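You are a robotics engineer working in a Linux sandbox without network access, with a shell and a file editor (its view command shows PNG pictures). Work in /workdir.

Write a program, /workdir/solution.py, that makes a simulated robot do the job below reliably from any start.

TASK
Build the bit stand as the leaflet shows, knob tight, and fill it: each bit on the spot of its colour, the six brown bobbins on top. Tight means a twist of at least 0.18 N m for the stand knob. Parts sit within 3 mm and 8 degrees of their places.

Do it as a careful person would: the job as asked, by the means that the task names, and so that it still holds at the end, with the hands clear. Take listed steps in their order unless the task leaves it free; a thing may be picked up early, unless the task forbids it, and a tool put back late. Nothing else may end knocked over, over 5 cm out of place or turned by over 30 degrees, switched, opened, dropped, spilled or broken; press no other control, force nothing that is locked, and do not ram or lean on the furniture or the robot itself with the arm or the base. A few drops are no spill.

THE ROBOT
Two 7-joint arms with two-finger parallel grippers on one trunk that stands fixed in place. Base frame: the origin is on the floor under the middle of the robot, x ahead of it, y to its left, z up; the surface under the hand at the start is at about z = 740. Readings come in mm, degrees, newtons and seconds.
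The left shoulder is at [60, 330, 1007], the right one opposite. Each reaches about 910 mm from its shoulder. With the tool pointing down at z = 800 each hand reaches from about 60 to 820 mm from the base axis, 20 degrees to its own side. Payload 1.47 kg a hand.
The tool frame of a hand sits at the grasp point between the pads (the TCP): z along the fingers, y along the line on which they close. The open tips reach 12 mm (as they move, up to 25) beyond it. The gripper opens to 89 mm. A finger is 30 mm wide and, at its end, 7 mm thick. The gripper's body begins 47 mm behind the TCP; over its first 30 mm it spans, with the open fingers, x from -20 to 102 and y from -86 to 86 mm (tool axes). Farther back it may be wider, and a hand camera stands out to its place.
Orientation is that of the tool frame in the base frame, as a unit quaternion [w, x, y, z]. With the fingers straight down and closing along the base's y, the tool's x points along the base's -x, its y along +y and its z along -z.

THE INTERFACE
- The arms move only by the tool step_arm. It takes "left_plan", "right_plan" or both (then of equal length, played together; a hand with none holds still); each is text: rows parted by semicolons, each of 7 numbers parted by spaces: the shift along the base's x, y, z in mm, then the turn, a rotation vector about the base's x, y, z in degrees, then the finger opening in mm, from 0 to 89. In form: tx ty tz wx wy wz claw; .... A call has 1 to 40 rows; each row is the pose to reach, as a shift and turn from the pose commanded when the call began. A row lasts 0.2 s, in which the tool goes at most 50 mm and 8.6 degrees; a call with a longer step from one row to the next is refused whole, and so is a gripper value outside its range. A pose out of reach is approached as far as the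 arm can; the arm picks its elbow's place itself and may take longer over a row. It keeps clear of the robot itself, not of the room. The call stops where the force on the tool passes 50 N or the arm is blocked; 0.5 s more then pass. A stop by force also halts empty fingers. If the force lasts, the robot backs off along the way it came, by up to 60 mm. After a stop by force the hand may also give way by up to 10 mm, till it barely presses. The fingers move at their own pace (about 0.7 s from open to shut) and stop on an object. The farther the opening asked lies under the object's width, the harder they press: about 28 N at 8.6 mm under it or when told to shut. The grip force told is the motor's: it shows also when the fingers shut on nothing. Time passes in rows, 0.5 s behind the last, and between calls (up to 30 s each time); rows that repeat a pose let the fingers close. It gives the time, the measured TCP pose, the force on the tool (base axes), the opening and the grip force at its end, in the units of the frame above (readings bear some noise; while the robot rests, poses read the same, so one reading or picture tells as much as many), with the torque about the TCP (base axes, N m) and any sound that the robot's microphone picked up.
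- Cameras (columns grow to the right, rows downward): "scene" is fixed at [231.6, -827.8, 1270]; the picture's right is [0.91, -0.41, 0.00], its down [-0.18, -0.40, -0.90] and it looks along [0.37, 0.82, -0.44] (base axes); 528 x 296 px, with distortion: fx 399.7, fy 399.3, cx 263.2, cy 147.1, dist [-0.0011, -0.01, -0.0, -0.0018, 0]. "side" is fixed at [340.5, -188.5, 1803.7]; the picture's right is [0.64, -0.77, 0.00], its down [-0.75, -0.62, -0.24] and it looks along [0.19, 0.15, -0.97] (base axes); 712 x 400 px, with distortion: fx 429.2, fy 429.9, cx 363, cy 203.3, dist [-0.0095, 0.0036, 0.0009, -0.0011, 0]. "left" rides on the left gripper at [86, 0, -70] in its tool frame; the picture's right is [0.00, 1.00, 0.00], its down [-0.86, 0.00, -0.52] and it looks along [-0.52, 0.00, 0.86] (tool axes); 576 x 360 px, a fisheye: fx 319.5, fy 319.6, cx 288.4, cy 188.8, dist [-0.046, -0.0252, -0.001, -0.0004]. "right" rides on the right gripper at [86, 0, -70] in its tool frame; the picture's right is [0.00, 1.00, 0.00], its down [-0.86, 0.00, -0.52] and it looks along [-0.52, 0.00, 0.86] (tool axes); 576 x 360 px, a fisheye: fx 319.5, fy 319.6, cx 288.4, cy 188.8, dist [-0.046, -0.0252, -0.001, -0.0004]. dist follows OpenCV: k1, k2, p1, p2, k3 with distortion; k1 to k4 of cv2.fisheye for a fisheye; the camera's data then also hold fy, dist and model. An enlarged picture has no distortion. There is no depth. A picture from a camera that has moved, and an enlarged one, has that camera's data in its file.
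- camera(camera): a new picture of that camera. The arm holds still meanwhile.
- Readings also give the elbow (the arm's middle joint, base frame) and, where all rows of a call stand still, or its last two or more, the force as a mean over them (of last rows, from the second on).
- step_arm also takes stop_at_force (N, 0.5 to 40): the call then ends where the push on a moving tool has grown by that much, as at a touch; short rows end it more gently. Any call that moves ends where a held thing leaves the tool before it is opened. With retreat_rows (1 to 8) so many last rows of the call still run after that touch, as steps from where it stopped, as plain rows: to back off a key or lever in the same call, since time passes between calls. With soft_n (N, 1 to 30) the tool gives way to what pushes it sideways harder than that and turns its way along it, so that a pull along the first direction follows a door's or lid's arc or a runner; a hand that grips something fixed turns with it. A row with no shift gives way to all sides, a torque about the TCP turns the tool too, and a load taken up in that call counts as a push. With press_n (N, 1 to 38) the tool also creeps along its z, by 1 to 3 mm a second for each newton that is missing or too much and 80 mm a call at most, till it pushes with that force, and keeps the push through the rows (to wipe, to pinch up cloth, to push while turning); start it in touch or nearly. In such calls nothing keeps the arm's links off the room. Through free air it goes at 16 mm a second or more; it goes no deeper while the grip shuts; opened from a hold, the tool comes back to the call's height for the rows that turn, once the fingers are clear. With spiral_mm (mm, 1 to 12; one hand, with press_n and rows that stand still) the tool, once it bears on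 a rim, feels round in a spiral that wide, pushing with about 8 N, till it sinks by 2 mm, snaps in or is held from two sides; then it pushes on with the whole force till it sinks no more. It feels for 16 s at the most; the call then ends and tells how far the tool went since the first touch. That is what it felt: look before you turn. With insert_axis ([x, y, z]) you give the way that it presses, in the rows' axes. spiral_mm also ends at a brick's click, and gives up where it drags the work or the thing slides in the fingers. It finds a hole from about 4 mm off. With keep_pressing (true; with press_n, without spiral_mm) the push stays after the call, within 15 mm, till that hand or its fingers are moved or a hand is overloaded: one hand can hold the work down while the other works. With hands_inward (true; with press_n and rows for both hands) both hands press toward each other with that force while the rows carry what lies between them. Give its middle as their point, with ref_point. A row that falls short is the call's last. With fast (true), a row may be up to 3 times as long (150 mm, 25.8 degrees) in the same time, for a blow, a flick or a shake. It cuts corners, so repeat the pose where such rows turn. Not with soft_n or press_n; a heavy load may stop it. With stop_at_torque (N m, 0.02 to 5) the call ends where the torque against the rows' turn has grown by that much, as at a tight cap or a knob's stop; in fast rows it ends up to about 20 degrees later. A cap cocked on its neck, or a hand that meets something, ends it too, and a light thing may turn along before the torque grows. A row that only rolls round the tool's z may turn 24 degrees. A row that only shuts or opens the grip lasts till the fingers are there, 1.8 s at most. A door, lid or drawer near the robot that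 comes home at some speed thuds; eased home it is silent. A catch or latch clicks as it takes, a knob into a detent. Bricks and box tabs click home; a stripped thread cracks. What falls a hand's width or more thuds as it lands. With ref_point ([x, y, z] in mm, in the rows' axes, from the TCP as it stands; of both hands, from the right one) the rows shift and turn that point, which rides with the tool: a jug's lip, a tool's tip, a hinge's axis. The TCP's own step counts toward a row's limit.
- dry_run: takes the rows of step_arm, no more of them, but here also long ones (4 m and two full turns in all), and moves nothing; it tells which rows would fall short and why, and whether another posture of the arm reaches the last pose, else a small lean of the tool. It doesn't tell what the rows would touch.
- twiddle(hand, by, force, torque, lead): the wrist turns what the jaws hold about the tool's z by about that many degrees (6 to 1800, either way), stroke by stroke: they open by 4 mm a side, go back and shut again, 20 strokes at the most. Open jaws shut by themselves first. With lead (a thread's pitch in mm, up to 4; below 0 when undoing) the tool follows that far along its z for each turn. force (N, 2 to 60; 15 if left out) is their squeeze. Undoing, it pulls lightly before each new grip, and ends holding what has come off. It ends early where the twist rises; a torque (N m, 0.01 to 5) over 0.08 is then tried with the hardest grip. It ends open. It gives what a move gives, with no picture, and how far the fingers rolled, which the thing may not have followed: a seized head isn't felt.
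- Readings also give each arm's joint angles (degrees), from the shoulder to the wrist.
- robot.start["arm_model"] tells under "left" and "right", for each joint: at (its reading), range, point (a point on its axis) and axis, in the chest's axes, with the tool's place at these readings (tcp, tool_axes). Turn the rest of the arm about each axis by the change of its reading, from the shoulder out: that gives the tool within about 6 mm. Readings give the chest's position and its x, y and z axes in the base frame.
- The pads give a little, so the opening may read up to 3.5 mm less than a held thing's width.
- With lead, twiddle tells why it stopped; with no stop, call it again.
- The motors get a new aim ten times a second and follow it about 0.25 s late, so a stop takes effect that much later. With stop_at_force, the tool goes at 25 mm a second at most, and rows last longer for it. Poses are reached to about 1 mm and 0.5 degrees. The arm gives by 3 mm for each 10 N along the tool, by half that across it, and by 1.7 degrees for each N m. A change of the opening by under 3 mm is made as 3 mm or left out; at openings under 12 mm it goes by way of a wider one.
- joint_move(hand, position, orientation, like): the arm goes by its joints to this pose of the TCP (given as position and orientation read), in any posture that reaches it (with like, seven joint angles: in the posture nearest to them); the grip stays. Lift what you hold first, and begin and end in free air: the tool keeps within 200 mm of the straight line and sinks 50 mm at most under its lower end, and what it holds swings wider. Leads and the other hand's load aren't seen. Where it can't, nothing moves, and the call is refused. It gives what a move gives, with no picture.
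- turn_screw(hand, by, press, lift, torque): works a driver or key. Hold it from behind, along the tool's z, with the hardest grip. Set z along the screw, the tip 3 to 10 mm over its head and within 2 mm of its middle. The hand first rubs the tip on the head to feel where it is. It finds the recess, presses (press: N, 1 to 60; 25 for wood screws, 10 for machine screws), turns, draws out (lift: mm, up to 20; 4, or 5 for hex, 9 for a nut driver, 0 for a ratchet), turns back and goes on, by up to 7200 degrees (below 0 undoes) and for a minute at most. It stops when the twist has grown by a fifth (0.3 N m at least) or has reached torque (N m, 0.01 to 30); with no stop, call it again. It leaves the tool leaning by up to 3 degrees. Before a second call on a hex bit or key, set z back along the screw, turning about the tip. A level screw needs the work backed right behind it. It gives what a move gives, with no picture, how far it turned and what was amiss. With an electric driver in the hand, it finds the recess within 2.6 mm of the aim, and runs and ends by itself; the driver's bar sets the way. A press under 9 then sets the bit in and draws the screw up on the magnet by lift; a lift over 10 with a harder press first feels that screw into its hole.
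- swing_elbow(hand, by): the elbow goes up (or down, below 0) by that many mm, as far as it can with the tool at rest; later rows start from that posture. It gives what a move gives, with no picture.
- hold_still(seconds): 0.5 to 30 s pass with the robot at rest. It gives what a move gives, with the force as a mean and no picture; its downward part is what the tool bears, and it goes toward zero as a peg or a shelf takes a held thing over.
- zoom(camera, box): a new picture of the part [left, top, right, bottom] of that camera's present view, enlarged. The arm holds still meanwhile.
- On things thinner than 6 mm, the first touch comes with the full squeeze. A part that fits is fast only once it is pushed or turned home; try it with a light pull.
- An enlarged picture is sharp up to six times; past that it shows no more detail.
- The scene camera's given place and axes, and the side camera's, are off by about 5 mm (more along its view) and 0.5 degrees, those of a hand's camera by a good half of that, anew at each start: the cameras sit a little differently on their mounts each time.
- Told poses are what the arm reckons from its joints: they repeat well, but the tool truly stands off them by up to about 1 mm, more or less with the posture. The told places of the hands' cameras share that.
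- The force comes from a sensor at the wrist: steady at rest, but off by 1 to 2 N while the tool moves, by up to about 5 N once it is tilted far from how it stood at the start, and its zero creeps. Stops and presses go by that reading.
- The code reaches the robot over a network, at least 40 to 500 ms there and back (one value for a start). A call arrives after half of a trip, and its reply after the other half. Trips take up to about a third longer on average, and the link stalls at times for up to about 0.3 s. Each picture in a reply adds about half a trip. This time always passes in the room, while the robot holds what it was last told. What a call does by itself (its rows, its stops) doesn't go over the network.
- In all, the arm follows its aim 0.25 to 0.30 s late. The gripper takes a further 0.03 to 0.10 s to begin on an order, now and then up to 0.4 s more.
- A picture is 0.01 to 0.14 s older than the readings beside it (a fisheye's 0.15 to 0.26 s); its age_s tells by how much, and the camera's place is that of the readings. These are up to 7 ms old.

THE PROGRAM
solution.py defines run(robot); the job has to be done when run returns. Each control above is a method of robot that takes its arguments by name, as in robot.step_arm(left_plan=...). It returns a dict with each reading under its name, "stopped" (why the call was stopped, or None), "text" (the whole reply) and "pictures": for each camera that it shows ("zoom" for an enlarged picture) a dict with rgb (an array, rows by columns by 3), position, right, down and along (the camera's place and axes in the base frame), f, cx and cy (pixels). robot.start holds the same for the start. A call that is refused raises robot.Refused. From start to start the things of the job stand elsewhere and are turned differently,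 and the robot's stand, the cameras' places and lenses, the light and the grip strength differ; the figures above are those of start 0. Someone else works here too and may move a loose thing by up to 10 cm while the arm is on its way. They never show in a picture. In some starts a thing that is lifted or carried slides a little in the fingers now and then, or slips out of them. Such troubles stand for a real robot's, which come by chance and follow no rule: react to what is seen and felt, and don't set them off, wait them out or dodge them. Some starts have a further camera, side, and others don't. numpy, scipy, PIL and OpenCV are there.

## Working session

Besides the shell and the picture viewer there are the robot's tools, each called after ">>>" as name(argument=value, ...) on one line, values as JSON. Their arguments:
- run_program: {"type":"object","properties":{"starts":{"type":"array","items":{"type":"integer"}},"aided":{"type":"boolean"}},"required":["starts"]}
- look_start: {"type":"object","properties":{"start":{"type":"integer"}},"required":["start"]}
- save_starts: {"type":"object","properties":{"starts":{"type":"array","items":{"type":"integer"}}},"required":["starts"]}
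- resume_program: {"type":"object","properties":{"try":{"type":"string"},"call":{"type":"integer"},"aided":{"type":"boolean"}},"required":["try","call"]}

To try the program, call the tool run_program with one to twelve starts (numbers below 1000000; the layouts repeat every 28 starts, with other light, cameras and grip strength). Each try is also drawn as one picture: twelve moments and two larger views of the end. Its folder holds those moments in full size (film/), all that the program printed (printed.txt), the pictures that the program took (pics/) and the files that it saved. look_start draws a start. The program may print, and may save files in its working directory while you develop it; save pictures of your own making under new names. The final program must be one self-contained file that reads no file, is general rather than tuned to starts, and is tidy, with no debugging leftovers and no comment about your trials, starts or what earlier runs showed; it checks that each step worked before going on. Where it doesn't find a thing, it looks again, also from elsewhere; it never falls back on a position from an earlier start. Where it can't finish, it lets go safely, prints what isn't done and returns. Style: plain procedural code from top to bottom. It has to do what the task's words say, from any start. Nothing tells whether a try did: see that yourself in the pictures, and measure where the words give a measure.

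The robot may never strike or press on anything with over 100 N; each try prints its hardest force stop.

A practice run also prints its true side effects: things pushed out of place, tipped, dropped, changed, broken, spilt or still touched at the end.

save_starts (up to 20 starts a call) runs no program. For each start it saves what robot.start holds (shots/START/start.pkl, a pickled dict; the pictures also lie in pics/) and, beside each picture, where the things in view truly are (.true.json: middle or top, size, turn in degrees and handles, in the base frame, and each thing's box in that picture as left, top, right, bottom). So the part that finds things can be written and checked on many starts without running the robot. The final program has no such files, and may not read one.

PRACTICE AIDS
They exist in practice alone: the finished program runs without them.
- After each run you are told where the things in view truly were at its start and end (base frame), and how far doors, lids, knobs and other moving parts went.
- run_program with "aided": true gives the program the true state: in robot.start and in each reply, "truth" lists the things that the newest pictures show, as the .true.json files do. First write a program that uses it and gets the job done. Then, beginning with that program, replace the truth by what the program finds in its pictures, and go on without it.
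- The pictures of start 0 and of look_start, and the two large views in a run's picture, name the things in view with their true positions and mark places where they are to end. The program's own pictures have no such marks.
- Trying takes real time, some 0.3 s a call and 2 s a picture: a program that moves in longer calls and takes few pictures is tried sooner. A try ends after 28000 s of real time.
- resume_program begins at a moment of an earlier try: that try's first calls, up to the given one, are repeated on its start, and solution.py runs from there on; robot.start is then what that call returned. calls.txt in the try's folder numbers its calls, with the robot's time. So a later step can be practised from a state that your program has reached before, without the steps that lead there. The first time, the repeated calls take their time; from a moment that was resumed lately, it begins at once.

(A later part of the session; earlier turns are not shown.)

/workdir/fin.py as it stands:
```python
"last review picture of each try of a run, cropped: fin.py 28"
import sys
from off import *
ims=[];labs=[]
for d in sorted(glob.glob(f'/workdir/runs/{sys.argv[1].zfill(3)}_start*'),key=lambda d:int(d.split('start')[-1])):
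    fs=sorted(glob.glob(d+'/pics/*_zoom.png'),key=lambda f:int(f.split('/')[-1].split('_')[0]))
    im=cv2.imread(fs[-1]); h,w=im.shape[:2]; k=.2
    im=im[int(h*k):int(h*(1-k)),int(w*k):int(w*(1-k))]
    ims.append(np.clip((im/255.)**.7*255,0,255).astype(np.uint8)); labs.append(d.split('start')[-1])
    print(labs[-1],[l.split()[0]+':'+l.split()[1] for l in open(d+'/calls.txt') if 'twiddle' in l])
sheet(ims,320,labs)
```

>>> run_program(starts=[100,101,102,103,104,105,106,107,108,109,110,111])

```text
start 100: the program ran to its end; ended at 2344 s after 1172 calls; force stops 0; side effects: none; picture: runs/035_start100/film.png
truly, at the start (base frame, mm): bit stand base middle [620.0, -40.0, 809.0], turned -90.0 degrees; barrel stone middle [735.0, 116.0, 757.0], turned 140.0 degrees; bullet stone middle [730.0, 35.0, 755.0], turned 39.0 degrees; ball stone middle [679.0, 218.0, 754.0], turned 139.0 degrees; cup stone middle [569.0, -168.0, 754.0], turned 91.0 degrees; saucer stone middle [666.0, 163.0, 760.0], turned 136.0 degrees; felt cone middle [734.0, 297.0, 756.0], turned 166.0 degrees; rubber point middle [685.0, 86.0, 755.0], turned -52.0 degrees; bristle wheel middle [636.0, 347.0, 761.0], turned -86.0 degrees; flap wheel middle [754.0, 207.0, 758.0], turned 133.0 degrees; buffing wheel middle [733.0, 160.0, 760.0], turned 95.0 degrees; turned spacer middle [548.0, -269.0, 764.0], turned 28.0 degrees; upper tier middle [454.0, -70.0, 776.0], turned -72.0 degrees; sanding bobbin middle [743.0, -144.0, 755.0], turned -44.0 degrees; sanding bobbin middle [592.0, -217.0, 755.0], turned -115.0 degrees; sanding bobbin middle [601.0, -270.0, 755.0], turned 41.0 degrees
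truly, at the end (base frame, mm): bit stand base middle [622.0, -41.0, 809.0], turned -90.0 degrees; barrel stone middle [556.0, -41.0, 791.0], turned 30.0 degrees; bullet stone middle [568.0, -80.0, 794.0], turned 74.0 degrees; ball stone middle [601.0, -104.0, 792.0], turned 46.0 degrees; cup stone middle [642.0, -104.0, 791.0], turned 146.0 degrees; saucer stone middle [675.0, -80.0, 790.0], turned 116.0 degrees; felt cone middle [688.0, -41.0, 794.0], turned 2.0 degrees; rubber point middle [675.0, -3.0, 793.0], turned 49.0 degrees; bristle wheel middle [643.0, 21.0, 790.0], turned 151.0 degrees; flap wheel middle [602.0, 21.0, 791.0], turned 82.0 degrees; buffing wheel middle [569.0, -2.0, 791.0], turned 65.0 degrees; turned spacer middle [622.0, -41.0, 785.0], turned 130.0 degrees; upper tier middle [622.0, -41.0, 829.0], turned 150.0 degrees; sanding bobbin middle [638.0, -71.0, 833.0], turned -124.0 degrees; sanding bobbin middle [639.0, -11.0, 833.0], turned 34.0 degrees; sanding bobbin middle [605.0, -71.0, 833.0], turned 126.0 degrees

start 101: the program ran to its end; ended at 2374 s after 1100 calls; force stops 0; side effects: none; picture: runs/035_start101/film.png
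truly, at the start (base frame, mm): bit stand base middle [620.0, -40.0, 809.0], turned -90.0 degrees; barrel stone middle [747.0, -14.0, 757.0], turned 29.0 degrees; bullet stone middle [556.0, 105.0, 755.0], turned -58.0 degrees; ball stone middle [579.0, 230.0, 757.0], turned 155.0 degrees; cup stone middle [638.0, 142.0, 758.0], turned -162.0 degrees; saucer stone middle [756.0, 160.0, 760.0], turned -162.0 degrees; felt cone middle [683.0, 186.0, 756.0], turned 60.0 degrees; rubber point middle [747.0, 73.0, 755.0], turned -33.0 degrees; bristle wheel middle [662.0, 296.0, 763.0], turned -15.0 degrees; flap wheel middle [746.0, 248.0, 758.0], turned -40.0 degrees; buffing wheel middle [689.0, 82.0, 760.0], turned 110.0 degrees; turned spacer middle [478.0, -232.0, 764.0], turned 40.0 degrees; upper tier middle [451.0, -59.0, 776.0], turned 21.0 degrees; sanding bobbin middle [730.0, 107.0, 755.0], turned 168.0 degrees; sanding bobbin middle [635.0, -151.0, 755.0], turned -39.0 degrees; sanding bobbin middle [683.0, -445.0, 746.0], turned -89.0 degrees
truly, at the end (base frame, mm): bit stand base middle [622.0, -41.0, 809.0], turned -90.0 degrees; barrel stone middle [556.0, -41.0, 791.0], turned 64.0 degrees; bullet stone middle [568.0, -80.0, 794.0], turned 97.0 degrees; ball stone middle [601.0, -105.0, 792.0], turned 66.0 degrees; cup stone middle [642.0, -103.0, 791.0], turned 99.0 degrees; saucer stone middle [675.0, -79.0, 790.0], turned 114.0 degrees; felt cone middle [688.0, -41.0, 794.0], turned 31.0 degrees; rubber point middle [675.0, -3.0, 794.0], turned 61.0 degrees; bristle wheel middle [641.0, 23.0, 791.0], turned -7.0 degrees; flap wheel middle [601.0, 22.0, 791.0], turned 101.0 degrees; buffing wheel middle [569.0, -2.0, 791.0], turned 75.0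 degrees; turned spacer middle [622.0, -40.0, 785.0], turned 40.0 degrees; upper tier middle [622.0, -41.0, 829.0], turned -91.0 degrees; sanding bobbin middle [604.0, -69.0, 833.0], turned 91.0 degrees; sanding bobbin middle [605.0, -11.0, 833.0], turned 48.0 degrees; sanding bobbin middle [639.0, -11.0, 833.0], turned -175.0 degrees
blue bit: the blue part has turned in the fingers

start 102: the program ran to its end; ended at 2862 s after 1271 calls; force stops 0; side effects: none; picture: runs/035_start102/film.png
truly, at the start (base frame, mm): bit stand base middle [620.0, -40.0, 809.0], turned -90.0 degrees; barrel stone middle [758.0, 105.0, 757.0], turned 87.0 degrees; bullet stone middle [720.0, 122.0, 755.0], turned -35.0 degrees; ball stone middle [661.0, 231.0, 756.0], turned 89.0 degrees; cup stone middle [696.0, 184.0, 754.0], turned -169.0 degrees; saucer stone middle [736.0, 180.0, 760.0], turned -131.0 degrees; felt cone middle [657.0, 328.0, 756.0], turned 146.0 degrees; rubber point middle [592.0, 138.0, 776.0], turned -90.0 degrees; bristle wheel middle [566.0, 317.0, 759.0], turned -58.0 degrees; flap wheel middle [720.0, 334.0, 758.0], turned 106.0 degrees; buffing wheel middle [659.0, 140.0, 764.0], turned -26.0 degrees; turned spacer middle [560.0, -310.0, 764.0], turned -90.0 degrees; upper tier middle [499.0, -211.0, 778.0], turned -104.0 degrees; sanding bobbin middle [743.0, -261.0, 755.0], turned -40.0 degrees; sanding bobbin middle [756.0, -46.0, 755.0], turned 144.0 degrees; sanding bobbin middle [691.0, -330.0, 755.0], turned -17.0 degrees
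truly, at the end (base frame, mm): bit stand base middle [622.0, -42.0, 809.0], turned -90.0 degrees; barrel stone middle [555.0, -40.0, 792.0], turned 102.0 degrees; bullet stone middle [569.0, -80.0, 794.0], turned 98.0 degrees; ball stone middle [602.0, -104.0, 792.0], turned 57.0 degrees; cup stone middle [642.0, -104.0, 791.0], turned -5.0 degrees; saucer stone middle [675.0, -80.0, 790.0], turned 109.0 degrees; felt cone middle [688.0, -42.0, 794.0], turned -31.0 degrees; rubber point middle [676.0, -3.0, 793.0], turned -143.0 degrees; bristle wheel middle [644.0, 21.0, 791.0], turned 65.0 degrees; flap wheel middle [602.0, 21.0, 791.0], turned 81.0 degrees; buffing wheel middle [569.0, -2.0, 790.0], turned 97.0 degrees; turned spacer middle [622.0, -41.0, 785.0], turned 19.0 degrees; upper tier middle [622.0, -42.0, 829.0], turned -90.0 degrees; sanding bobbin middle [605.0, -13.0, 833.0], turned 52.0 degrees; sanding bobbin middle [656.0, -41.0, 833.0], turned -157.0 degrees; sanding bobbin middle [588.0, -42.0, 833.0], turned 91.0 degrees
green bit: the left arm was stopped on its way: stopped (left hand): the held thing left the tool; the commanded pose is now the measured one
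green bit: the green part is not to be seen in the fingers
brown bobbin: the right hand did not get where it was sent
brown bobbin: the part slipped out of the fingers

start 103: the program ran to its end; ended at 2313 s after 1144 calls; force stops 0; side effects: none; picture: runs/035_start103/film.png
truly, at the start (base frame, mm): bit stand base middle [620.0, 60.0, 809.0], turned -90.0 degrees; barrel stone middle [689.0, 276.0, 757.0], turned -55.0 degrees; bullet stone middle [617.0, 275.0, 759.0], turned 51.0 degrees; ball stone middle [740.0, 343.0, 754.0], turned 48.0 degrees; cup stone middle [763.0, 45.0, 754.0], turned -130.0 degrees; saucer stone middle [729.0, 226.0, 760.0], turned -92.0 degrees; felt cone middle [703.0, 412.0, 756.0], turned -106.0 degrees; rubber point middle [730.0, 266.0, 755.0], turned -38.0 degrees; bristle wheel middle [567.0, 378.0, 759.0], turned 173.0 degrees; flap wheel middle [650.0, 432.0, 758.0], turned -59.0 degrees; buffing wheel middle [752.0, -13.0, 760.0], turned 129.0 degrees; turned spacer middle [449.0, -136.0, 759.0], turned -143.0 degrees; upper tier middle [555.0, -110.0, 778.0], turned -90.0 degrees; sanding bobbin middle [759.0, -122.0, 755.0], turned 86.0 degrees; sanding bobbin middle [746.0, 168.0, 755.0], turned 130.0 degrees; sanding bobbin middle [656.0, -295.0, 755.0], turned -95.0 degrees
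truly, at the end (base frame, mm): bit stand base middle [622.0, 59.0, 809.0], turned -90.0 degrees; barrel stone middle [556.0, 59.0, 792.0], turned 112.0 degrees; bullet stone middle [569.0, 20.0, 794.0], turned 107.0 degrees; ball stone middle [602.0, -4.0, 792.0], turned 68.0 degrees; cup stone middle [643.0, -4.0, 791.0], turned 70.0 degrees; saucer stone middle [676.0, 20.0, 790.0], turned 138.0 degrees; felt cone middle [688.0, 59.0, 794.0], turned -69.0 degrees; rubber point middle [676.0, 98.0, 793.0], turned 53.0 degrees; bristle wheel middle [643.0, 122.0, 790.0], turned 27.0 degrees; flap wheel middle [602.0, 122.0, 791.0], turned 125.0 degrees; buffing wheel middle [569.0, 97.0, 791.0], turned 37.0 degrees; turned spacer middle [623.0, 59.0, 785.0], turned -123.0 degrees; upper tier middle [622.0, 59.0, 829.0], turned -90.0 degrees; sanding bobbin middle [605.0, 30.0, 833.0], turned 123.0 degrees; sanding bobbin middle [656.0, 59.0, 833.0], turned -56.0 degrees; sanding bobbin middle [605.0, 89.0, 833.0], turned 31.0 degrees
white bit: the white part is not where it was

start 104: the program ran to its end; ended at 2438 s after 1125 calls; force stops 0; side effects: none; picture: runs/035_start104/film.png
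truly, at the start (base frame, mm): bit stand base middle [620.0, -40.0, 809.0], turned -90.0 degrees; barrel stone middle [718.0, 87.0, 757.0], turned 35.0 degrees; bullet stone middle [726.0, 169.0, 755.0], turned -123.0 degrees; ball stone middle [687.0, 297.0, 754.0], turned 148.0 degrees; cup stone middle [740.0, -134.0, 754.0], turned -88.0 degrees; saucer stone middle [586.0, 107.0, 764.0], turned 89.0 degrees; felt cone middle [697.0, 340.0, 756.0], turned 50.0 degrees; rubber point middle [741.0, 9.0, 755.0], turned -47.0 degrees; bristle wheel middle [625.0, 328.0, 759.0], turned -30.0 degrees; flap wheel middle [728.0, 266.0, 758.0], turned -97.0 degrees; buffing wheel middle [702.0, 134.0, 760.0], turned -159.0 degrees; turned spacer middle [545.0, -297.0, 764.0], turned -138.0 degrees; upper tier middle [458.0, -116.0, 777.0], turned 0.0 degrees; sanding bobbin middle [623.0, -155.0, 755.0], turned 167.0 degrees; sanding bobbin middle [760.0, -181.0, 755.0], turned 120.0 degrees; sanding bobbin middle [738.0, -286.0, 755.0], turned -103.0 degrees
truly, at the end (base frame, mm): bit stand base middle [622.0, -41.0, 809.0], turned -90.0 degrees; barrel stone middle [556.0, -41.0, 791.0], turned 62.0 degrees; bullet stone middle [569.0, -80.0, 794.0], turned 69.0 degrees; ball stone middle [601.0, -103.0, 792.0], turned 78.0 degrees; cup stone middle [642.0, -104.0, 791.0], turned 145.0 degrees; saucer stone middle [675.0, -80.0, 790.0], turned 157.0 degrees; felt cone middle [688.0, -41.0, 794.0], turned 33.0 degrees; rubber point middle [675.0, -2.0, 793.0], turned 49.0 degrees; bristle wheel middle [643.0, 22.0, 791.0], turned 65.0 degrees; flap wheel middle [602.0, 22.0, 791.0], turned 82.0 degrees; buffing wheel middle [569.0, -2.0, 790.0], turned 70.0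 degrees; turned spacer middle [622.0, -41.0, 785.0], turned 80.0 degrees; upper tier middle [622.0, -41.0, 829.0], turned -150.0 degrees; sanding bobbin middle [589.0, -40.0, 833.0], turned 64.0 degrees; sanding bobbin middle [639.0, -12.0, 833.0], turned -50.0 degrees; sanding bobbin middle [605.0, -11.0, 833.0], turned -145.0 degrees
orange bit: the left hand met something on its way

start 105: the program ran to its end; ended at 2570 s after 1164 calls; force stops 0; side effects: none; picture: runs/035_start105/film.png
truly, at the start (base frame, mm): bit stand base middle [670.0, -40.0, 809.0], turned -90.0 degrees; barrel stone middle [794.0, 126.0, 757.0], turned -30.0 degrees; bullet stone middle [609.0, 155.0, 755.0], turned -126.0 degrees; ball stone middle [650.0, 280.0, 756.0], turned 178.0 degrees; cup stone middle [680.0, 154.0, 758.0], turned -112.0 degrees; saucer stone middle [747.0, 152.0, 760.0], turned -123.0 degrees; felt cone middle [736.0, 379.0, 747.0], turned -46.0 degrees; rubber point middle [694.0, 87.0, 759.0], turned 62.0 degrees; bristle wheel middle [640.0, 242.0, 763.0], turned 123.0 degrees; flap wheel middle [744.0, 269.0, 758.0], turned 164.0 degrees; buffing wheel middle [807.0, -60.0, 760.0], turned -70.0 degrees; turned spacer middle [586.0, -319.0, 764.0], turned -10.0 degrees; upper tier middle [605.0, -210.0, 778.0], turned -90.0 degrees; sanding bobbin middle [726.0, -240.0, 759.0], turned 16.0 degrees; sanding bobbin middle [814.0, -228.0, 755.0], turned 132.0 degrees; sanding bobbin middle [778.0, -298.0, 755.0], turned -60.0 degrees
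truly, at the end (base frame, mm): bit stand base middle [672.0, -41.0, 809.0], turned -90.0 degrees; barrel stone middle [606.0, -40.0, 792.0], turned 59.0 degrees; bullet stone middle [618.0, -80.0, 794.0], turned 70.0 degrees; ball stone middle [651.0, -104.0, 792.0], turned 62.0 degrees; cup stone middle [691.0, -104.0, 791.0], turned 106.0 degrees; saucer stone middle [725.0, -81.0, 790.0], turned 86.0 degrees; felt cone middle [738.0, -42.0, 794.0], turned -24.0 degrees; rubber point middle [726.0, -3.0, 793.0], turned 29.0 degrees; bristle wheel middle [694.0, 21.0, 791.0], turned 59.0 degrees; flap wheel middle [652.0, 21.0, 791.0], turned 82.0 degrees; buffing wheel middle [619.0, -2.0, 790.0], turned 70.0 degrees; turned spacer middle [672.0, -41.0, 785.0], turned 121.0 degrees; upper tier middle [671.0, -41.0, 829.0], turned -90.0 degrees; sanding bobbin middle [637.0, -42.0, 833.0], turned 93.0 degrees; sanding bobbin middle [689.0, -71.0, 833.0], turned -170.0 degrees; sanding bobbin middle [706.0, -42.0, 833.0], turned -149.0 degrees
yellow bit: the left hand met something on its way
yellow bit: the left hand met something on its way

start 106: the program ran to its end; ended at 2333 s after 1198 calls; force stops 0; side effects: none; picture: runs/035_start106/film.png
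truly, at the start (base frame, mm): bit stand base middle [620.0, -40.0, 809.0], turned -90.0 degrees; barrel stone middle [615.0, 170.0, 761.0], turned 1.0 degrees; bullet stone middle [646.0, 172.0, 759.0], turned -99.0 degrees; ball stone middle [628.0, 294.0, 756.0], turned -155.0 degrees; cup stone middle [609.0, -232.0, 754.0], turned 16.0 degrees; saucer stone middle [744.0, 138.0, 760.0], turned -70.0 degrees; felt cone middle [693.0, 299.0, 756.0], turned 61.0 degrees; rubber point middle [752.0, -87.0, 755.0], turned 90.0 degrees; bristle wheel middle [722.0, 191.0, 759.0], turned 93.0 degrees; flap wheel middle [711.0, 223.0, 758.0], turned 60.0 degrees; buffing wheel middle [689.0, 105.0, 760.0], turned 160.0 degrees; turned spacer middle [560.0, -310.0, 764.0], turned -90.0 degrees; upper tier middle [472.0, -209.0, 778.0], turned 80.0 degrees; sanding bobbin middle [739.0, -28.0, 755.0], turned -128.0 degrees; sanding bobbin middle [767.0, 25.0, 755.0], turned -96.0 degrees; sanding bobbin middle [678.0, -270.0, 759.0], turned 179.0 degrees
truly, at the end (base frame, mm): bit stand base middle [621.0, -40.0, 809.0], turned -90.0 degrees; barrel stone middle [555.0, -40.0, 791.0], turned 61.0 degrees; bullet stone middle [567.0, -79.0, 794.0], turned 73.0 degrees; ball stone middle [600.0, -103.0, 792.0], turned 77.0 degrees; cup stone middle [641.0, -103.0, 791.0], turned -91.0 degrees; saucer stone middle [674.0, -79.0, 790.0], turned 149.0 degrees; felt cone middle [686.0, -40.0, 794.0], turned 33.0 degrees; rubber point middle [674.0, -1.0, 793.0], turned 62.0 degrees; bristle wheel middle [641.0, 23.0, 790.0], turned 32.0 degrees; flap wheel middle [600.0, 23.0, 791.0], turned 95.0 degrees; buffing wheel middle [568.0, -1.0, 790.0], turned 72.0 degrees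; turned spacer middle [620.0, -40.0, 785.0], turned 54.0 degrees; upper tier middle [620.0, -40.0, 829.0], turned 30.0 degrees; sanding bobbin middle [638.0, -69.0, 833.0], turned 122.0 degrees; sanding bobbin middle [655.0, -40.0, 833.0], turned -42.0 degrees; sanding bobbin middle [637.0, -10.0, 833.0], turned 22.0 degrees
orange bit: the orange part is not to be seen in the fingers

start 107: the program ran to its end; ended at 2455 s after 1260 calls; force stops 0; side effects: none; picture: runs/035_start107/film.png
truly, at the start (base frame, mm): bit stand base middle [613.0, 66.0, 809.0], turned -179.0 degrees; barrel stone middle [633.0, 243.0, 761.0], turned 133.0 degrees; bullet stone middle [807.0, 233.0, 755.0], turned -158.0 degrees; ball stone middle [723.0, 398.0, 754.0], turned 123.0 degrees; cup stone middle [696.0, 188.0, 758.0], turned 80.0 degrees; saucer stone middle [800.0, 24.0, 760.0], turned 88.0 degrees; felt cone middle [625.0, 411.0, 756.0], turned -175.0 degrees; rubber point middle [730.0, 228.0, 755.0], turned 94.0 degrees; bristle wheel middle [681.0, 419.0, 759.0], turned 86.0 degrees; flap wheel middle [697.0, 318.0, 774.0], turned 63.0 degrees; buffing wheel middle [795.0, 171.0, 760.0], turned -73.0 degrees; turned spacer middle [610.0, -210.0, 764.0], turned -90.0 degrees; upper tier middle [579.0, -122.0, 778.0], turned 150.0 degrees; sanding bobbin middle [652.0, -65.0, 755.0], turned -1.0 degrees; sanding bobbin middle [805.0, -135.0, 755.0], turned -21.0 degrees; sanding bobbin middle [749.0, -200.0, 755.0], turned 74.0 degrees
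truly, at the end (base frame, mm): bit stand base middle [615.0, 66.0, 809.0], turned -179.0 degrees; barrel stone middle [614.0, 132.0, 791.0], turned 86.0 degrees; bullet stone middle [575.0, 119.0, 794.0], turned 85.0 degrees; ball stone middle [552.0, 84.0, 792.0], turned 80.0 degrees; cup stone middle [552.0, 45.0, 791.0], turned -37.0 degrees; saucer stone middle [578.0, 11.0, 790.0], turned 64.0 degrees; felt cone middle [617.0, 0.0, 794.0], turned 137.0 degrees; rubber point middle [655.0, 14.0, 793.0], turned 132.0 degrees; bristle wheel middle [679.0, 47.0, 790.0], turned 171.0 degrees; flap wheel middle [678.0, 87.0, 791.0], turned -127.0 degrees; buffing wheel middle [653.0, 120.0, 790.0], turned 38.0 degrees; turned spacer middle [616.0, 66.0, 785.0], turned -45.0 degrees; upper tier middle [615.0, 66.0, 829.0], turned 122.0 degrees; sanding bobbin middle [585.0, 82.0, 833.0], turned 32.0 degrees; sanding bobbin middle [614.0, 100.0, 833.0], turned 58.0 degrees; sanding bobbin middle [586.0, 48.0, 833.0], turned 111.0 degrees
pink bit: the left arm was stopped on its way: stopped (left hand): the held thing left the tool; the commanded pose is now the measured one
green bit: the part slipped out of the fingers
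purple bit: the left arm was stopped on its way: stopped (left hand): the held thing left the tool; the commanded pose is now the measured one

start 108: the program ran to its end; ended at 2190 s after 1100 calls; force stops 0; side effects: none; picture: runs/035_start108/film.png
truly, at the start (base frame, mm): bit stand base middle [620.0, -40.0, 809.0], turned -90.0 degrees; barrel stone middle [747.0, 116.0, 757.0], turned 147.0 degrees; bullet stone middle [735.0, -67.0, 755.0], turned 22.0 degrees; ball stone middle [647.0, 307.0, 754.0], turned 70.0 degrees; cup stone middle [654.0, 102.0, 757.0], turned -111.0 degrees; saucer stone middle [739.0, 176.0, 760.0], turned 42.0 degrees; felt cone middle [685.0, 236.0, 756.0], turned -92.0 degrees; rubber point middle [690.0, 165.0, 755.0], turned -173.0 degrees; bristle wheel middle [690.0, 200.0, 759.0], turned -90.0 degrees; flap wheel middle [627.0, 207.0, 762.0], turned 44.0 degrees; buffing wheel middle [563.0, 161.0, 760.0], turned -28.0 degrees; turned spacer middle [451.0, -266.0, 759.0], turned -140.0 degrees; upper tier middle [555.0, -210.0, 778.0], turned -90.0 degrees; sanding bobbin middle [741.0, -188.0, 755.0], turned 140.0 degrees; sanding bobbin middle [753.0, -222.0, 755.0], turned 159.0 degrees; sanding bobbin middle [765.0, -362.0, 755.0], turned -103.0 degrees
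truly, at the end (base frame, mm): bit stand base middle [622.0, -41.0, 809.0], turned -90.0 degrees; barrel stone middle [555.0, -41.0, 792.0], turned 71.0 degrees; bullet stone middle [567.0, -80.0, 794.0], turned 59.0 degrees; ball stone middle [602.0, -103.0, 792.0], turned 50.0 degrees; cup stone middle [642.0, -104.0, 791.0], turned 85.0 degrees; saucer stone middle [675.0, -80.0, 790.0], turned 141.0 degrees; felt cone middle [687.0, -41.0, 794.0], turned -4.0 degrees; rubber point middle [675.0, -3.0, 793.0], turned 52.0 degrees; bristle wheel middle [643.0, 22.0, 790.0], turned 60.0 degrees; flap wheel middle [602.0, 22.0, 791.0], turned 101.0 degrees; buffing wheel middle [569.0, -2.0, 790.0], turned 83.0 degrees; turned spacer middle [622.0, -41.0, 785.0], turned -118.0 degrees; upper tier middle [622.0, -41.0, 829.0], turned -90.0 degrees; sanding bobbin middle [639.0, -11.0, 833.0], turned -55.0 degrees; sanding bobbin middle [656.0, -41.0, 833.0], turned -154.0 degrees; sanding bobbin middle [639.0, -70.0, 833.0], turned -156.0 degrees
brown bobbin: the brown part is not where it was

start 109: the program ran to its end; ended at 2494 s after 1211 calls; force stops 0; side effects: none; picture: runs/035_start109/film.png
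truly, at the start (base frame, mm): bit stand base middle [604.0, -42.0, 809.0], turned -13.0 degrees; barrel stone middle [728.0, 145.0, 757.0], turned -143.0 degrees; bullet stone middle [760.0, -1.0, 755.0], turned -111.0 degrees; ball stone middle [603.0, 230.0, 758.0], turned 70.0 degrees; cup stone middle [633.0, 163.0, 758.0], turned 37.0 degrees; saucer stone middle [756.0, -105.0, 760.0], turned -17.0 degrees; felt cone middle [717.0, 282.0, 756.0], turned 10.0 degrees; rubber point middle [556.0, 167.0, 755.0], turned 145.0 degrees; bristle wheel middle [663.0, 337.0, 759.0], turned -89.0 degrees; flap wheel middle [567.0, 201.0, 762.0], turned 76.0 degrees; buffing wheel middle [758.0, 90.0, 760.0], turned 2.0 degrees; turned spacer middle [540.0, -307.0, 764.0], turned -149.0 degrees; upper tier middle [555.0, -210.0, 778.0], turned -90.0 degrees; sanding bobbin middle [672.0, -230.0, 759.0], turned 124.0 degrees; sanding bobbin middle [757.0, -184.0, 755.0], turned -141.0 degrees; sanding bobbin middle [637.0, -285.0, 755.0], turned 50.0 degrees
truly, at the end (base frame, mm): bit stand base middle [606.0, -43.0, 809.0], turned -13.0 degrees; barrel stone middle [591.0, -107.0, 791.0], turned 71.0 degrees; bullet stone middle [632.0, -103.0, 794.0], turned -155.0 degrees; ball stone middle [663.0, -76.0, 792.0], turned 174.0 degrees; cup stone middle [672.0, -36.0, 791.0], turned -131.0 degrees; saucer stone middle [655.0, 1.0, 790.0], turned 60.0 degrees; felt cone middle [620.0, 22.0, 794.0], turned -98.0 degrees; rubber point middle [580.0, 18.0, 793.0], turned -40.0 degrees; bristle wheel middle [549.0, -9.0, 791.0], turned 111.0 degrees; flap wheel middle [539.0, -49.0, 791.0], turned 80.0 degrees; buffing wheel middle [557.0, -86.0, 790.0], turned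 48.0 degrees; turned spacer middle [606.0, -43.0, 785.0], turned 123.0 degrees; upper tier middle [606.0, -43.0, 829.0], turned 47.0 degrees; sanding bobbin middle [581.0, -20.0, 833.0], turned 62.0 degrees; sanding bobbin middle [614.0, -10.0, 833.0], turned 15.0 degrees; sanding bobbin middle [599.0, -76.0, 833.0], turned 147.0 degrees
blue bit: the right arm was stopped on its way: stopped (right hand): the held thing left the tool; the commanded pose is now the measured one
white bit: the part slipped out of the fingers

start 110: the program ran to its end; ended at 2749 s after 1251 calls; force stops 0; side effects: none; picture: runs/035_start110/film.png
truly, at the start (base frame, mm): bit stand base middle [620.0, 10.0, 809.0], turned -90.0 degrees; barrel stone middle [675.0, 132.0, 757.0], turned 50.0 degrees; bullet stone middle [712.0, 122.0, 755.0], turned -66.0 degrees; ball stone middle [696.0, 323.0, 754.0], turned -30.0 degrees; cup stone middle [558.0, 186.0, 757.0], turned -114.0 degrees; saucer stone middle [686.0, 171.0, 760.0], turned -121.0 degrees; felt cone middle [651.0, 297.0, 760.0], turned 45.0 degrees; rubber point middle [587.0, 136.0, 759.0], turned -96.0 degrees; bristle wheel middle [702.0, 259.0, 759.0], turned -122.0 degrees; flap wheel middle [668.0, 361.0, 758.0], turned -135.0 degrees; buffing wheel middle [753.0, -136.0, 760.0], turned -148.0 degrees; turned spacer middle [539.0, -258.0, 764.0], turned 80.0 degrees; upper tier middle [475.0, -160.0, 778.0], turned 26.0 degrees; sanding bobbin middle [722.0, 166.0, 755.0], turned 129.0 degrees; sanding bobbin middle [741.0, -82.0, 755.0], turned 131.0 degrees; sanding bobbin middle [748.0, -228.0, 755.0], turned 67.0 degrees
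truly, at the end (base frame, mm): bit stand base middle [622.0, 8.0, 809.0], turned -90.0 degrees; barrel stone middle [555.0, 8.0, 792.0], turned 62.0 degrees; bullet stone middle [568.0, -30.0, 794.0], turned 64.0 degrees; ball stone middle [601.0, -55.0, 792.0], turned 72.0 degrees; cup stone middle [641.0, -55.0, 791.0], turned 100.0 degrees; saucer stone middle [675.0, -32.0, 791.0], turned 112.0 degrees; felt cone middle [688.0, 7.0, 794.0], turned 64.0 degrees; rubber point middle [676.0, 47.0, 793.0], turned 63.0 degrees; bristle wheel middle [642.0, 71.0, 791.0], turned -61.0 degrees; flap wheel middle [601.0, 72.0, 791.0], turned 79.0 degrees; buffing wheel middle [568.0, 48.0, 790.0], turned 37.0 degrees; turned spacer middle [622.0, 9.0, 785.0], turned 71.0 degrees; upper tier middle [622.0, 9.0, 829.0], turned 29.0 degrees; sanding bobbin middle [656.0, 8.0, 833.0], turned -47.0 degrees; sanding bobbin middle [638.0, -21.0, 833.0], turned -150.0 degrees; sanding bobbin middle [606.0, 39.0, 833.0], turned 64.0 degrees
white bit: the left hand met something on its way
white bit: the left hand met something on its way
white bit: the left hand met something on its way
white bit: the white bit is not right in its place

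start 111: the program ran to its end; ended at 2355 s after 1234 calls; force stops 0; side effects: none; picture: runs/035_start111/film.png
truly, at the start (base frame, mm): bit stand base middle [620.0, 10.0, 809.0], turned -90.0 degrees; barrel stone middle [548.0, 140.0, 757.0], turned -145.0 degrees; bullet stone middle [752.0, 153.0, 755.0], turned -179.0 degrees; ball stone middle [685.0, 292.0, 754.0], turned -103.0 degrees; cup stone middle [644.0, 222.0, 758.0], turned -84.0 degrees; saucer stone middle [748.0, 231.0, 760.0], turned -131.0 degrees; felt cone middle [746.0, 304.0, 756.0], turned 173.0 degrees; rubber point middle [686.0, 219.0, 755.0], turned -117.0 degrees; bristle wheel middle [691.0, 333.0, 759.0], turned 147.0 degrees; flap wheel middle [634.0, 391.0, 751.0], turned -174.0 degrees; buffing wheel middle [717.0, 149.0, 760.0], turned -78.0 degrees; turned spacer middle [466.0, -218.0, 764.0], turned 46.0 degrees; upper tier middle [555.0, -160.0, 778.0], turned -90.0 degrees; sanding bobbin middle [744.0, 73.0, 755.0], turned 124.0 degrees; sanding bobbin middle [733.0, 26.0, 755.0], turned -82.0 degrees; sanding bobbin middle [695.0, -354.0, 755.0], turned 75.0 degrees
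truly, at the end (base frame, mm): bit stand base middle [621.0, 10.0, 809.0], turned -90.0 degrees; barrel stone middle [554.0, 10.0, 792.0], turned -178.0 degrees; bullet stone middle [568.0, -29.0, 794.0], turned 75.0 degrees; ball stone middle [600.0, -53.0, 792.0], turned 76.0 degrees; cup stone middle [641.0, -53.0, 791.0], turned 80.0 degrees; saucer stone middle [675.0, -29.0, 790.0], turned 119.0 degrees; felt cone middle [687.0, 9.0, 794.0], turned -39.0 degrees; rubber point middle [675.0, 48.0, 793.0], turned 18.0 degrees; bristle wheel middle [642.0, 73.0, 791.0], turned 122.0 degrees; flap wheel middle [601.0, 73.0, 791.0], turned 82.0 degrees; buffing wheel middle [568.0, 49.0, 790.0], turned 37.0 degrees; turned spacer middle [622.0, 9.0, 785.0], turned 87.0 degrees; upper tier middle [622.0, 9.0, 829.0], turned -90.0 degrees; sanding bobbin middle [638.0, -20.0, 833.0], turned -145.0 degrees; sanding bobbin middle [734.0, 25.0, 755.0], turned -82.0 degrees; sanding bobbin middle [696.0, -355.0, 755.0], turned 76.0 degrees
brown bobbin: the brown part is hemmed in
brown bobbin: the brown part is hemmed in
brown bobbin: the brown part is hemmed in
brown bobbin: the brown part is hemmed in
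brown bobbin: the brown part is hemmed in
brown bobbin: the brown part is hemmed in
brown bobbin: the brown part is hemmed in
brown bobbin: the brown part is hemmed in
brown bobbin: the brown part is hemmed in
brown bobbin: the brown part is hemmed in
brown bobbin: the brown part is hemmed in
brown bobbin: the brown part is hemmed in
brown bobbin: the brown part is hemmed in
brown bobbin: the brown part is hemmed in
brown bobbin: the brown part is hemmed in
brown bobbin: the brown part is hemmed in
brown bobbin: the brown part is hemmed in
brown bobbin: the brown part is hemmed in
brown bobbin: the brown part is hemmed in
brown bobbin: the brown part is hemmed in
brown bobbin: the brown part is hemmed in
brown bobbin: the brown part is hemmed in
brown bobbin: the brown part is hemmed in
brown bobbin: the brown part is hemmed in
brown bobbin: the brown part is hemmed in
brown bobbin: the brown part is hemmed in
brown bobbin: the brown part is hemmed in
brown bobbin: the brown part is hemmed in
brown bobbin: the brown part is hemmed in
brown bobbin: the brown part is hemmed in
brown bobbin: the brown part is hemmed in
brown bobbin: the brown part is hemmed in
brown bobbin: the brown part is hemmed in
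brown bobbin: the brown part is hemmed in
brown bobbin: the brown part is hemmed in
brown bobbin: the brown part is hemmed in
not done: brown bobbin
not done: brown bobbin
```

```bash
cd /workdir; python fin.py 35; cat src/f_survey.py | sed -n 95,215p
```

```text
100 ['820:1612.6', '824:1675.2', '828:1712.9', '829:1724.4']
101 ['750:1585.1', '754:1648.3', '758:1685.2', '759:1697.0']
102 ['861:1933.8', '865:1996.9', '869:2033.7', '870:2045.8']
103 ['716:1420.2', '720:1482.5', '724:1509.3', '725:1520.8']
104 ['798:1706.8', '802:1771.7', '806:1809.7', '807:1821.7']
105 ['780:1710.0', '784:1773.6', '788:1809.6', '789:1821.5']
106 ['807:1548.1', '811:1609.9', '815:1645.8', '816:1657.5']
107 ['921:1786.3', '925:1849.0', '929:1874.7', '930:1886.5']
108 ['744:1455.4', '748:1517.7', '752:1555.2', '753:1566.7']
109 ['810:1634.0', '814:1697.2', '818:1734.9', '819:1746.2']
110 ['848:1829.1', '852:1892.2', '856:1928.3', '857:1940.1']
111 ['720:1352.4', '724:1414.0', '728:1450.7', '729:1462.4']
    rig.offset[hand] = solution.x[:6]
    rig.wood[hand] = rig.wood[hand] + np.median(colours_at([mounted(view) for view, _ in marks], base.p + ring(35, 0)), 0)
    return base.p[2] + solution.x[8]


def get_bearings():
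    """Calibrates both hand cameras and maps the table."""
    finger_marks = {hand: calibrate_on_fingers(hand) for hand in HANDS}
    views = overview(SURVEY, world.chance.normal(0, 40 * world.doubt, 2))
    find_base(views, TABLE + MAT_THICKNESS + BASE_THICKNESS, 3)
    top = np.mean([calibrate_on_base(hand, finger_marks[hand]) for hand in reversed(HANDS)])
    find_base(stereo(world.base.p, 320), top, 3)
    views = [mounted(view) for view in views]
    find_base(views, (top + world.base.p[2]) / 2, 0)
    find_furnishings(views)
    take_stock(views)


def job_of(kind):
    return next(job for job in world.jobs if job.kind == kind)


def seat_of(job):
    """The job's part as it is to sit on the stand, with its pose in the frame of the robot."""
    return out_of(world.base.p, world.base.R, job)


def fitted():
    return [seat_of(job) for job in world.jobs if job.done]


def turn_tier(R):
    """Notes how the tier is turned on the base; the bobbins' seats turn with it."""
    change = spin(wrap(azimuth(R[:, 0]) - azimuth(seat_of(job_of("tier")).R[:, 0]), 60))
    for job in world.jobs:
        if job.kind in ("tier", "brown"):
            job.p, job.R = change @ job.p, change @ job.R


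def find_stand():
    """Finds the base anew around its last place, or else anywhere on the table; gives the views that show it."""
    top = world.base.p[2]
    try:
        views = stereo(world.base.p, 320)
        find_base(views, top, 3)
    except Setback:
        views = overview(SURVEY, world.chance.normal(0, 30, 2))
        find_base(views, top, 3)
    if abs(world.base.p[2] - top) < 4:  # it stands as high as it did
        find_base(views, top, 0)
    if job_of("tier").done:
        above_it = [body for part in fitted() if part.step > job_of("tier").step for body in bodies(part)]
        ways = freedom((0.5, 0.5, 0.5), (0, 0, 5))
        tier = best_fit(refit(views, turned, ways, above_it) for turned in turns_of(seat_of(job_of("tier"))))
        if tier.score > 0.45:
            turn_tier(tier.R)
    world.stand_known = True
    return views


def settle(part):
    """Corrects the height of a part that is about on the ground."""
    z, radius = np.vstack(PROFILES[part.kind]).T
    core = placed(part, np.outer(z, UP))
    gap = np.min(core[:, 2] - radius * length(flat(part.R[:, 2])) - ground(core))
    part.p = part.p - UP * gap * (-7 < gap < 3)


def take_stock(views):
    """Notes the loose parts that these views show; trusts a guess less at a place where it has failed before."""
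    wanted, spots = {job.kind for job in world.jobs if not job.done}, placed(world.base, BASE_SOCKETS + 5 * UP)
    seen = [part for part in detect(views, wanted) if length(part.p - spots).min() > 9
            and not any(same_place(part, done) for done in fitted() if done.kind == part.kind)]
    for part in seen:
        settle(part)
        part.trust = part.score - 0.04 * sum(kind == part.kind and length(flat(part.p - p)) < 10 for kind, p in world.misses)
    unseen = [part for part in world.parts
              if not showing_whole(views, part.p, 25) and not any(same_place(part, new) for new in seen)]
    world.parts = sorted(seen + unseen, key=lambda part: -part.trust)
    return sorted(seen, key=lambda part: -part.trust)


def loose_parts():
    """The surest guesses, as many of each kind as are neither fitted nor held."""
    left = [job.kind for job in world.jobs if not job.done]
    counts = {kind: left.count(kind) - bool(rig.grip and rig.grip.kind == kind) for kind in left}
    return [part for kind, count in counts.items() for part in [part for part in world.parts if part.kind == kind][:count]]


def forget(part):
    world.parts = [known for known in world.parts if known is not part]


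def locate(kind):
    """Finds a loose part of this kind and measures its pose; searches ever wider if it is not where it was."""
    searches, tries = [(SURVEY, 40), (OUTSKIRTS, 20)], 0
    while True:
        least = (0.54 if len(searches) == 2 else 0.51) - 0.03 * world.doubt
        guess = next((part for part in loose_parts() if part.kind == kind and (part.trust > least or len(searches) < 2)), None)
        if guess and tries < 4 and (world.last_seen is None or length(flat(guess.p - world.last_seen)) < 50):
            world.last_seen, tries = None, tries + 1
            span = 280 if kind == "tier" and guess.R[2, 2] < 0.9 else 150
            for part in take_stock(stereo(guess.p - 10 * flat(guess.R[:, 2]), span)):
                if part.kind == kind and part.score > least and length(flat(part.p - guess.p)) < 40:
                    world.parts.sort(key=lambda known: known is not part)
                    return part
            forget(guess)
            world.misses.append((kind, guess.p))
            if guess.trust > 0.58:
                world.last_seen = guess.p
        elif world.last_seen is not None:
            around, world.last_seen = world.last_seen, None
            take_stock(stereo(at_height(around, world.table), 290))
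        elif searches:
            (places, scatter), tries = searches.pop(0), 0
            take_stock(overview(places, world.chance.normal(0, scatter, 2)))
        else:
            raise Setback(f"no loose {kind} part is in sight")
```

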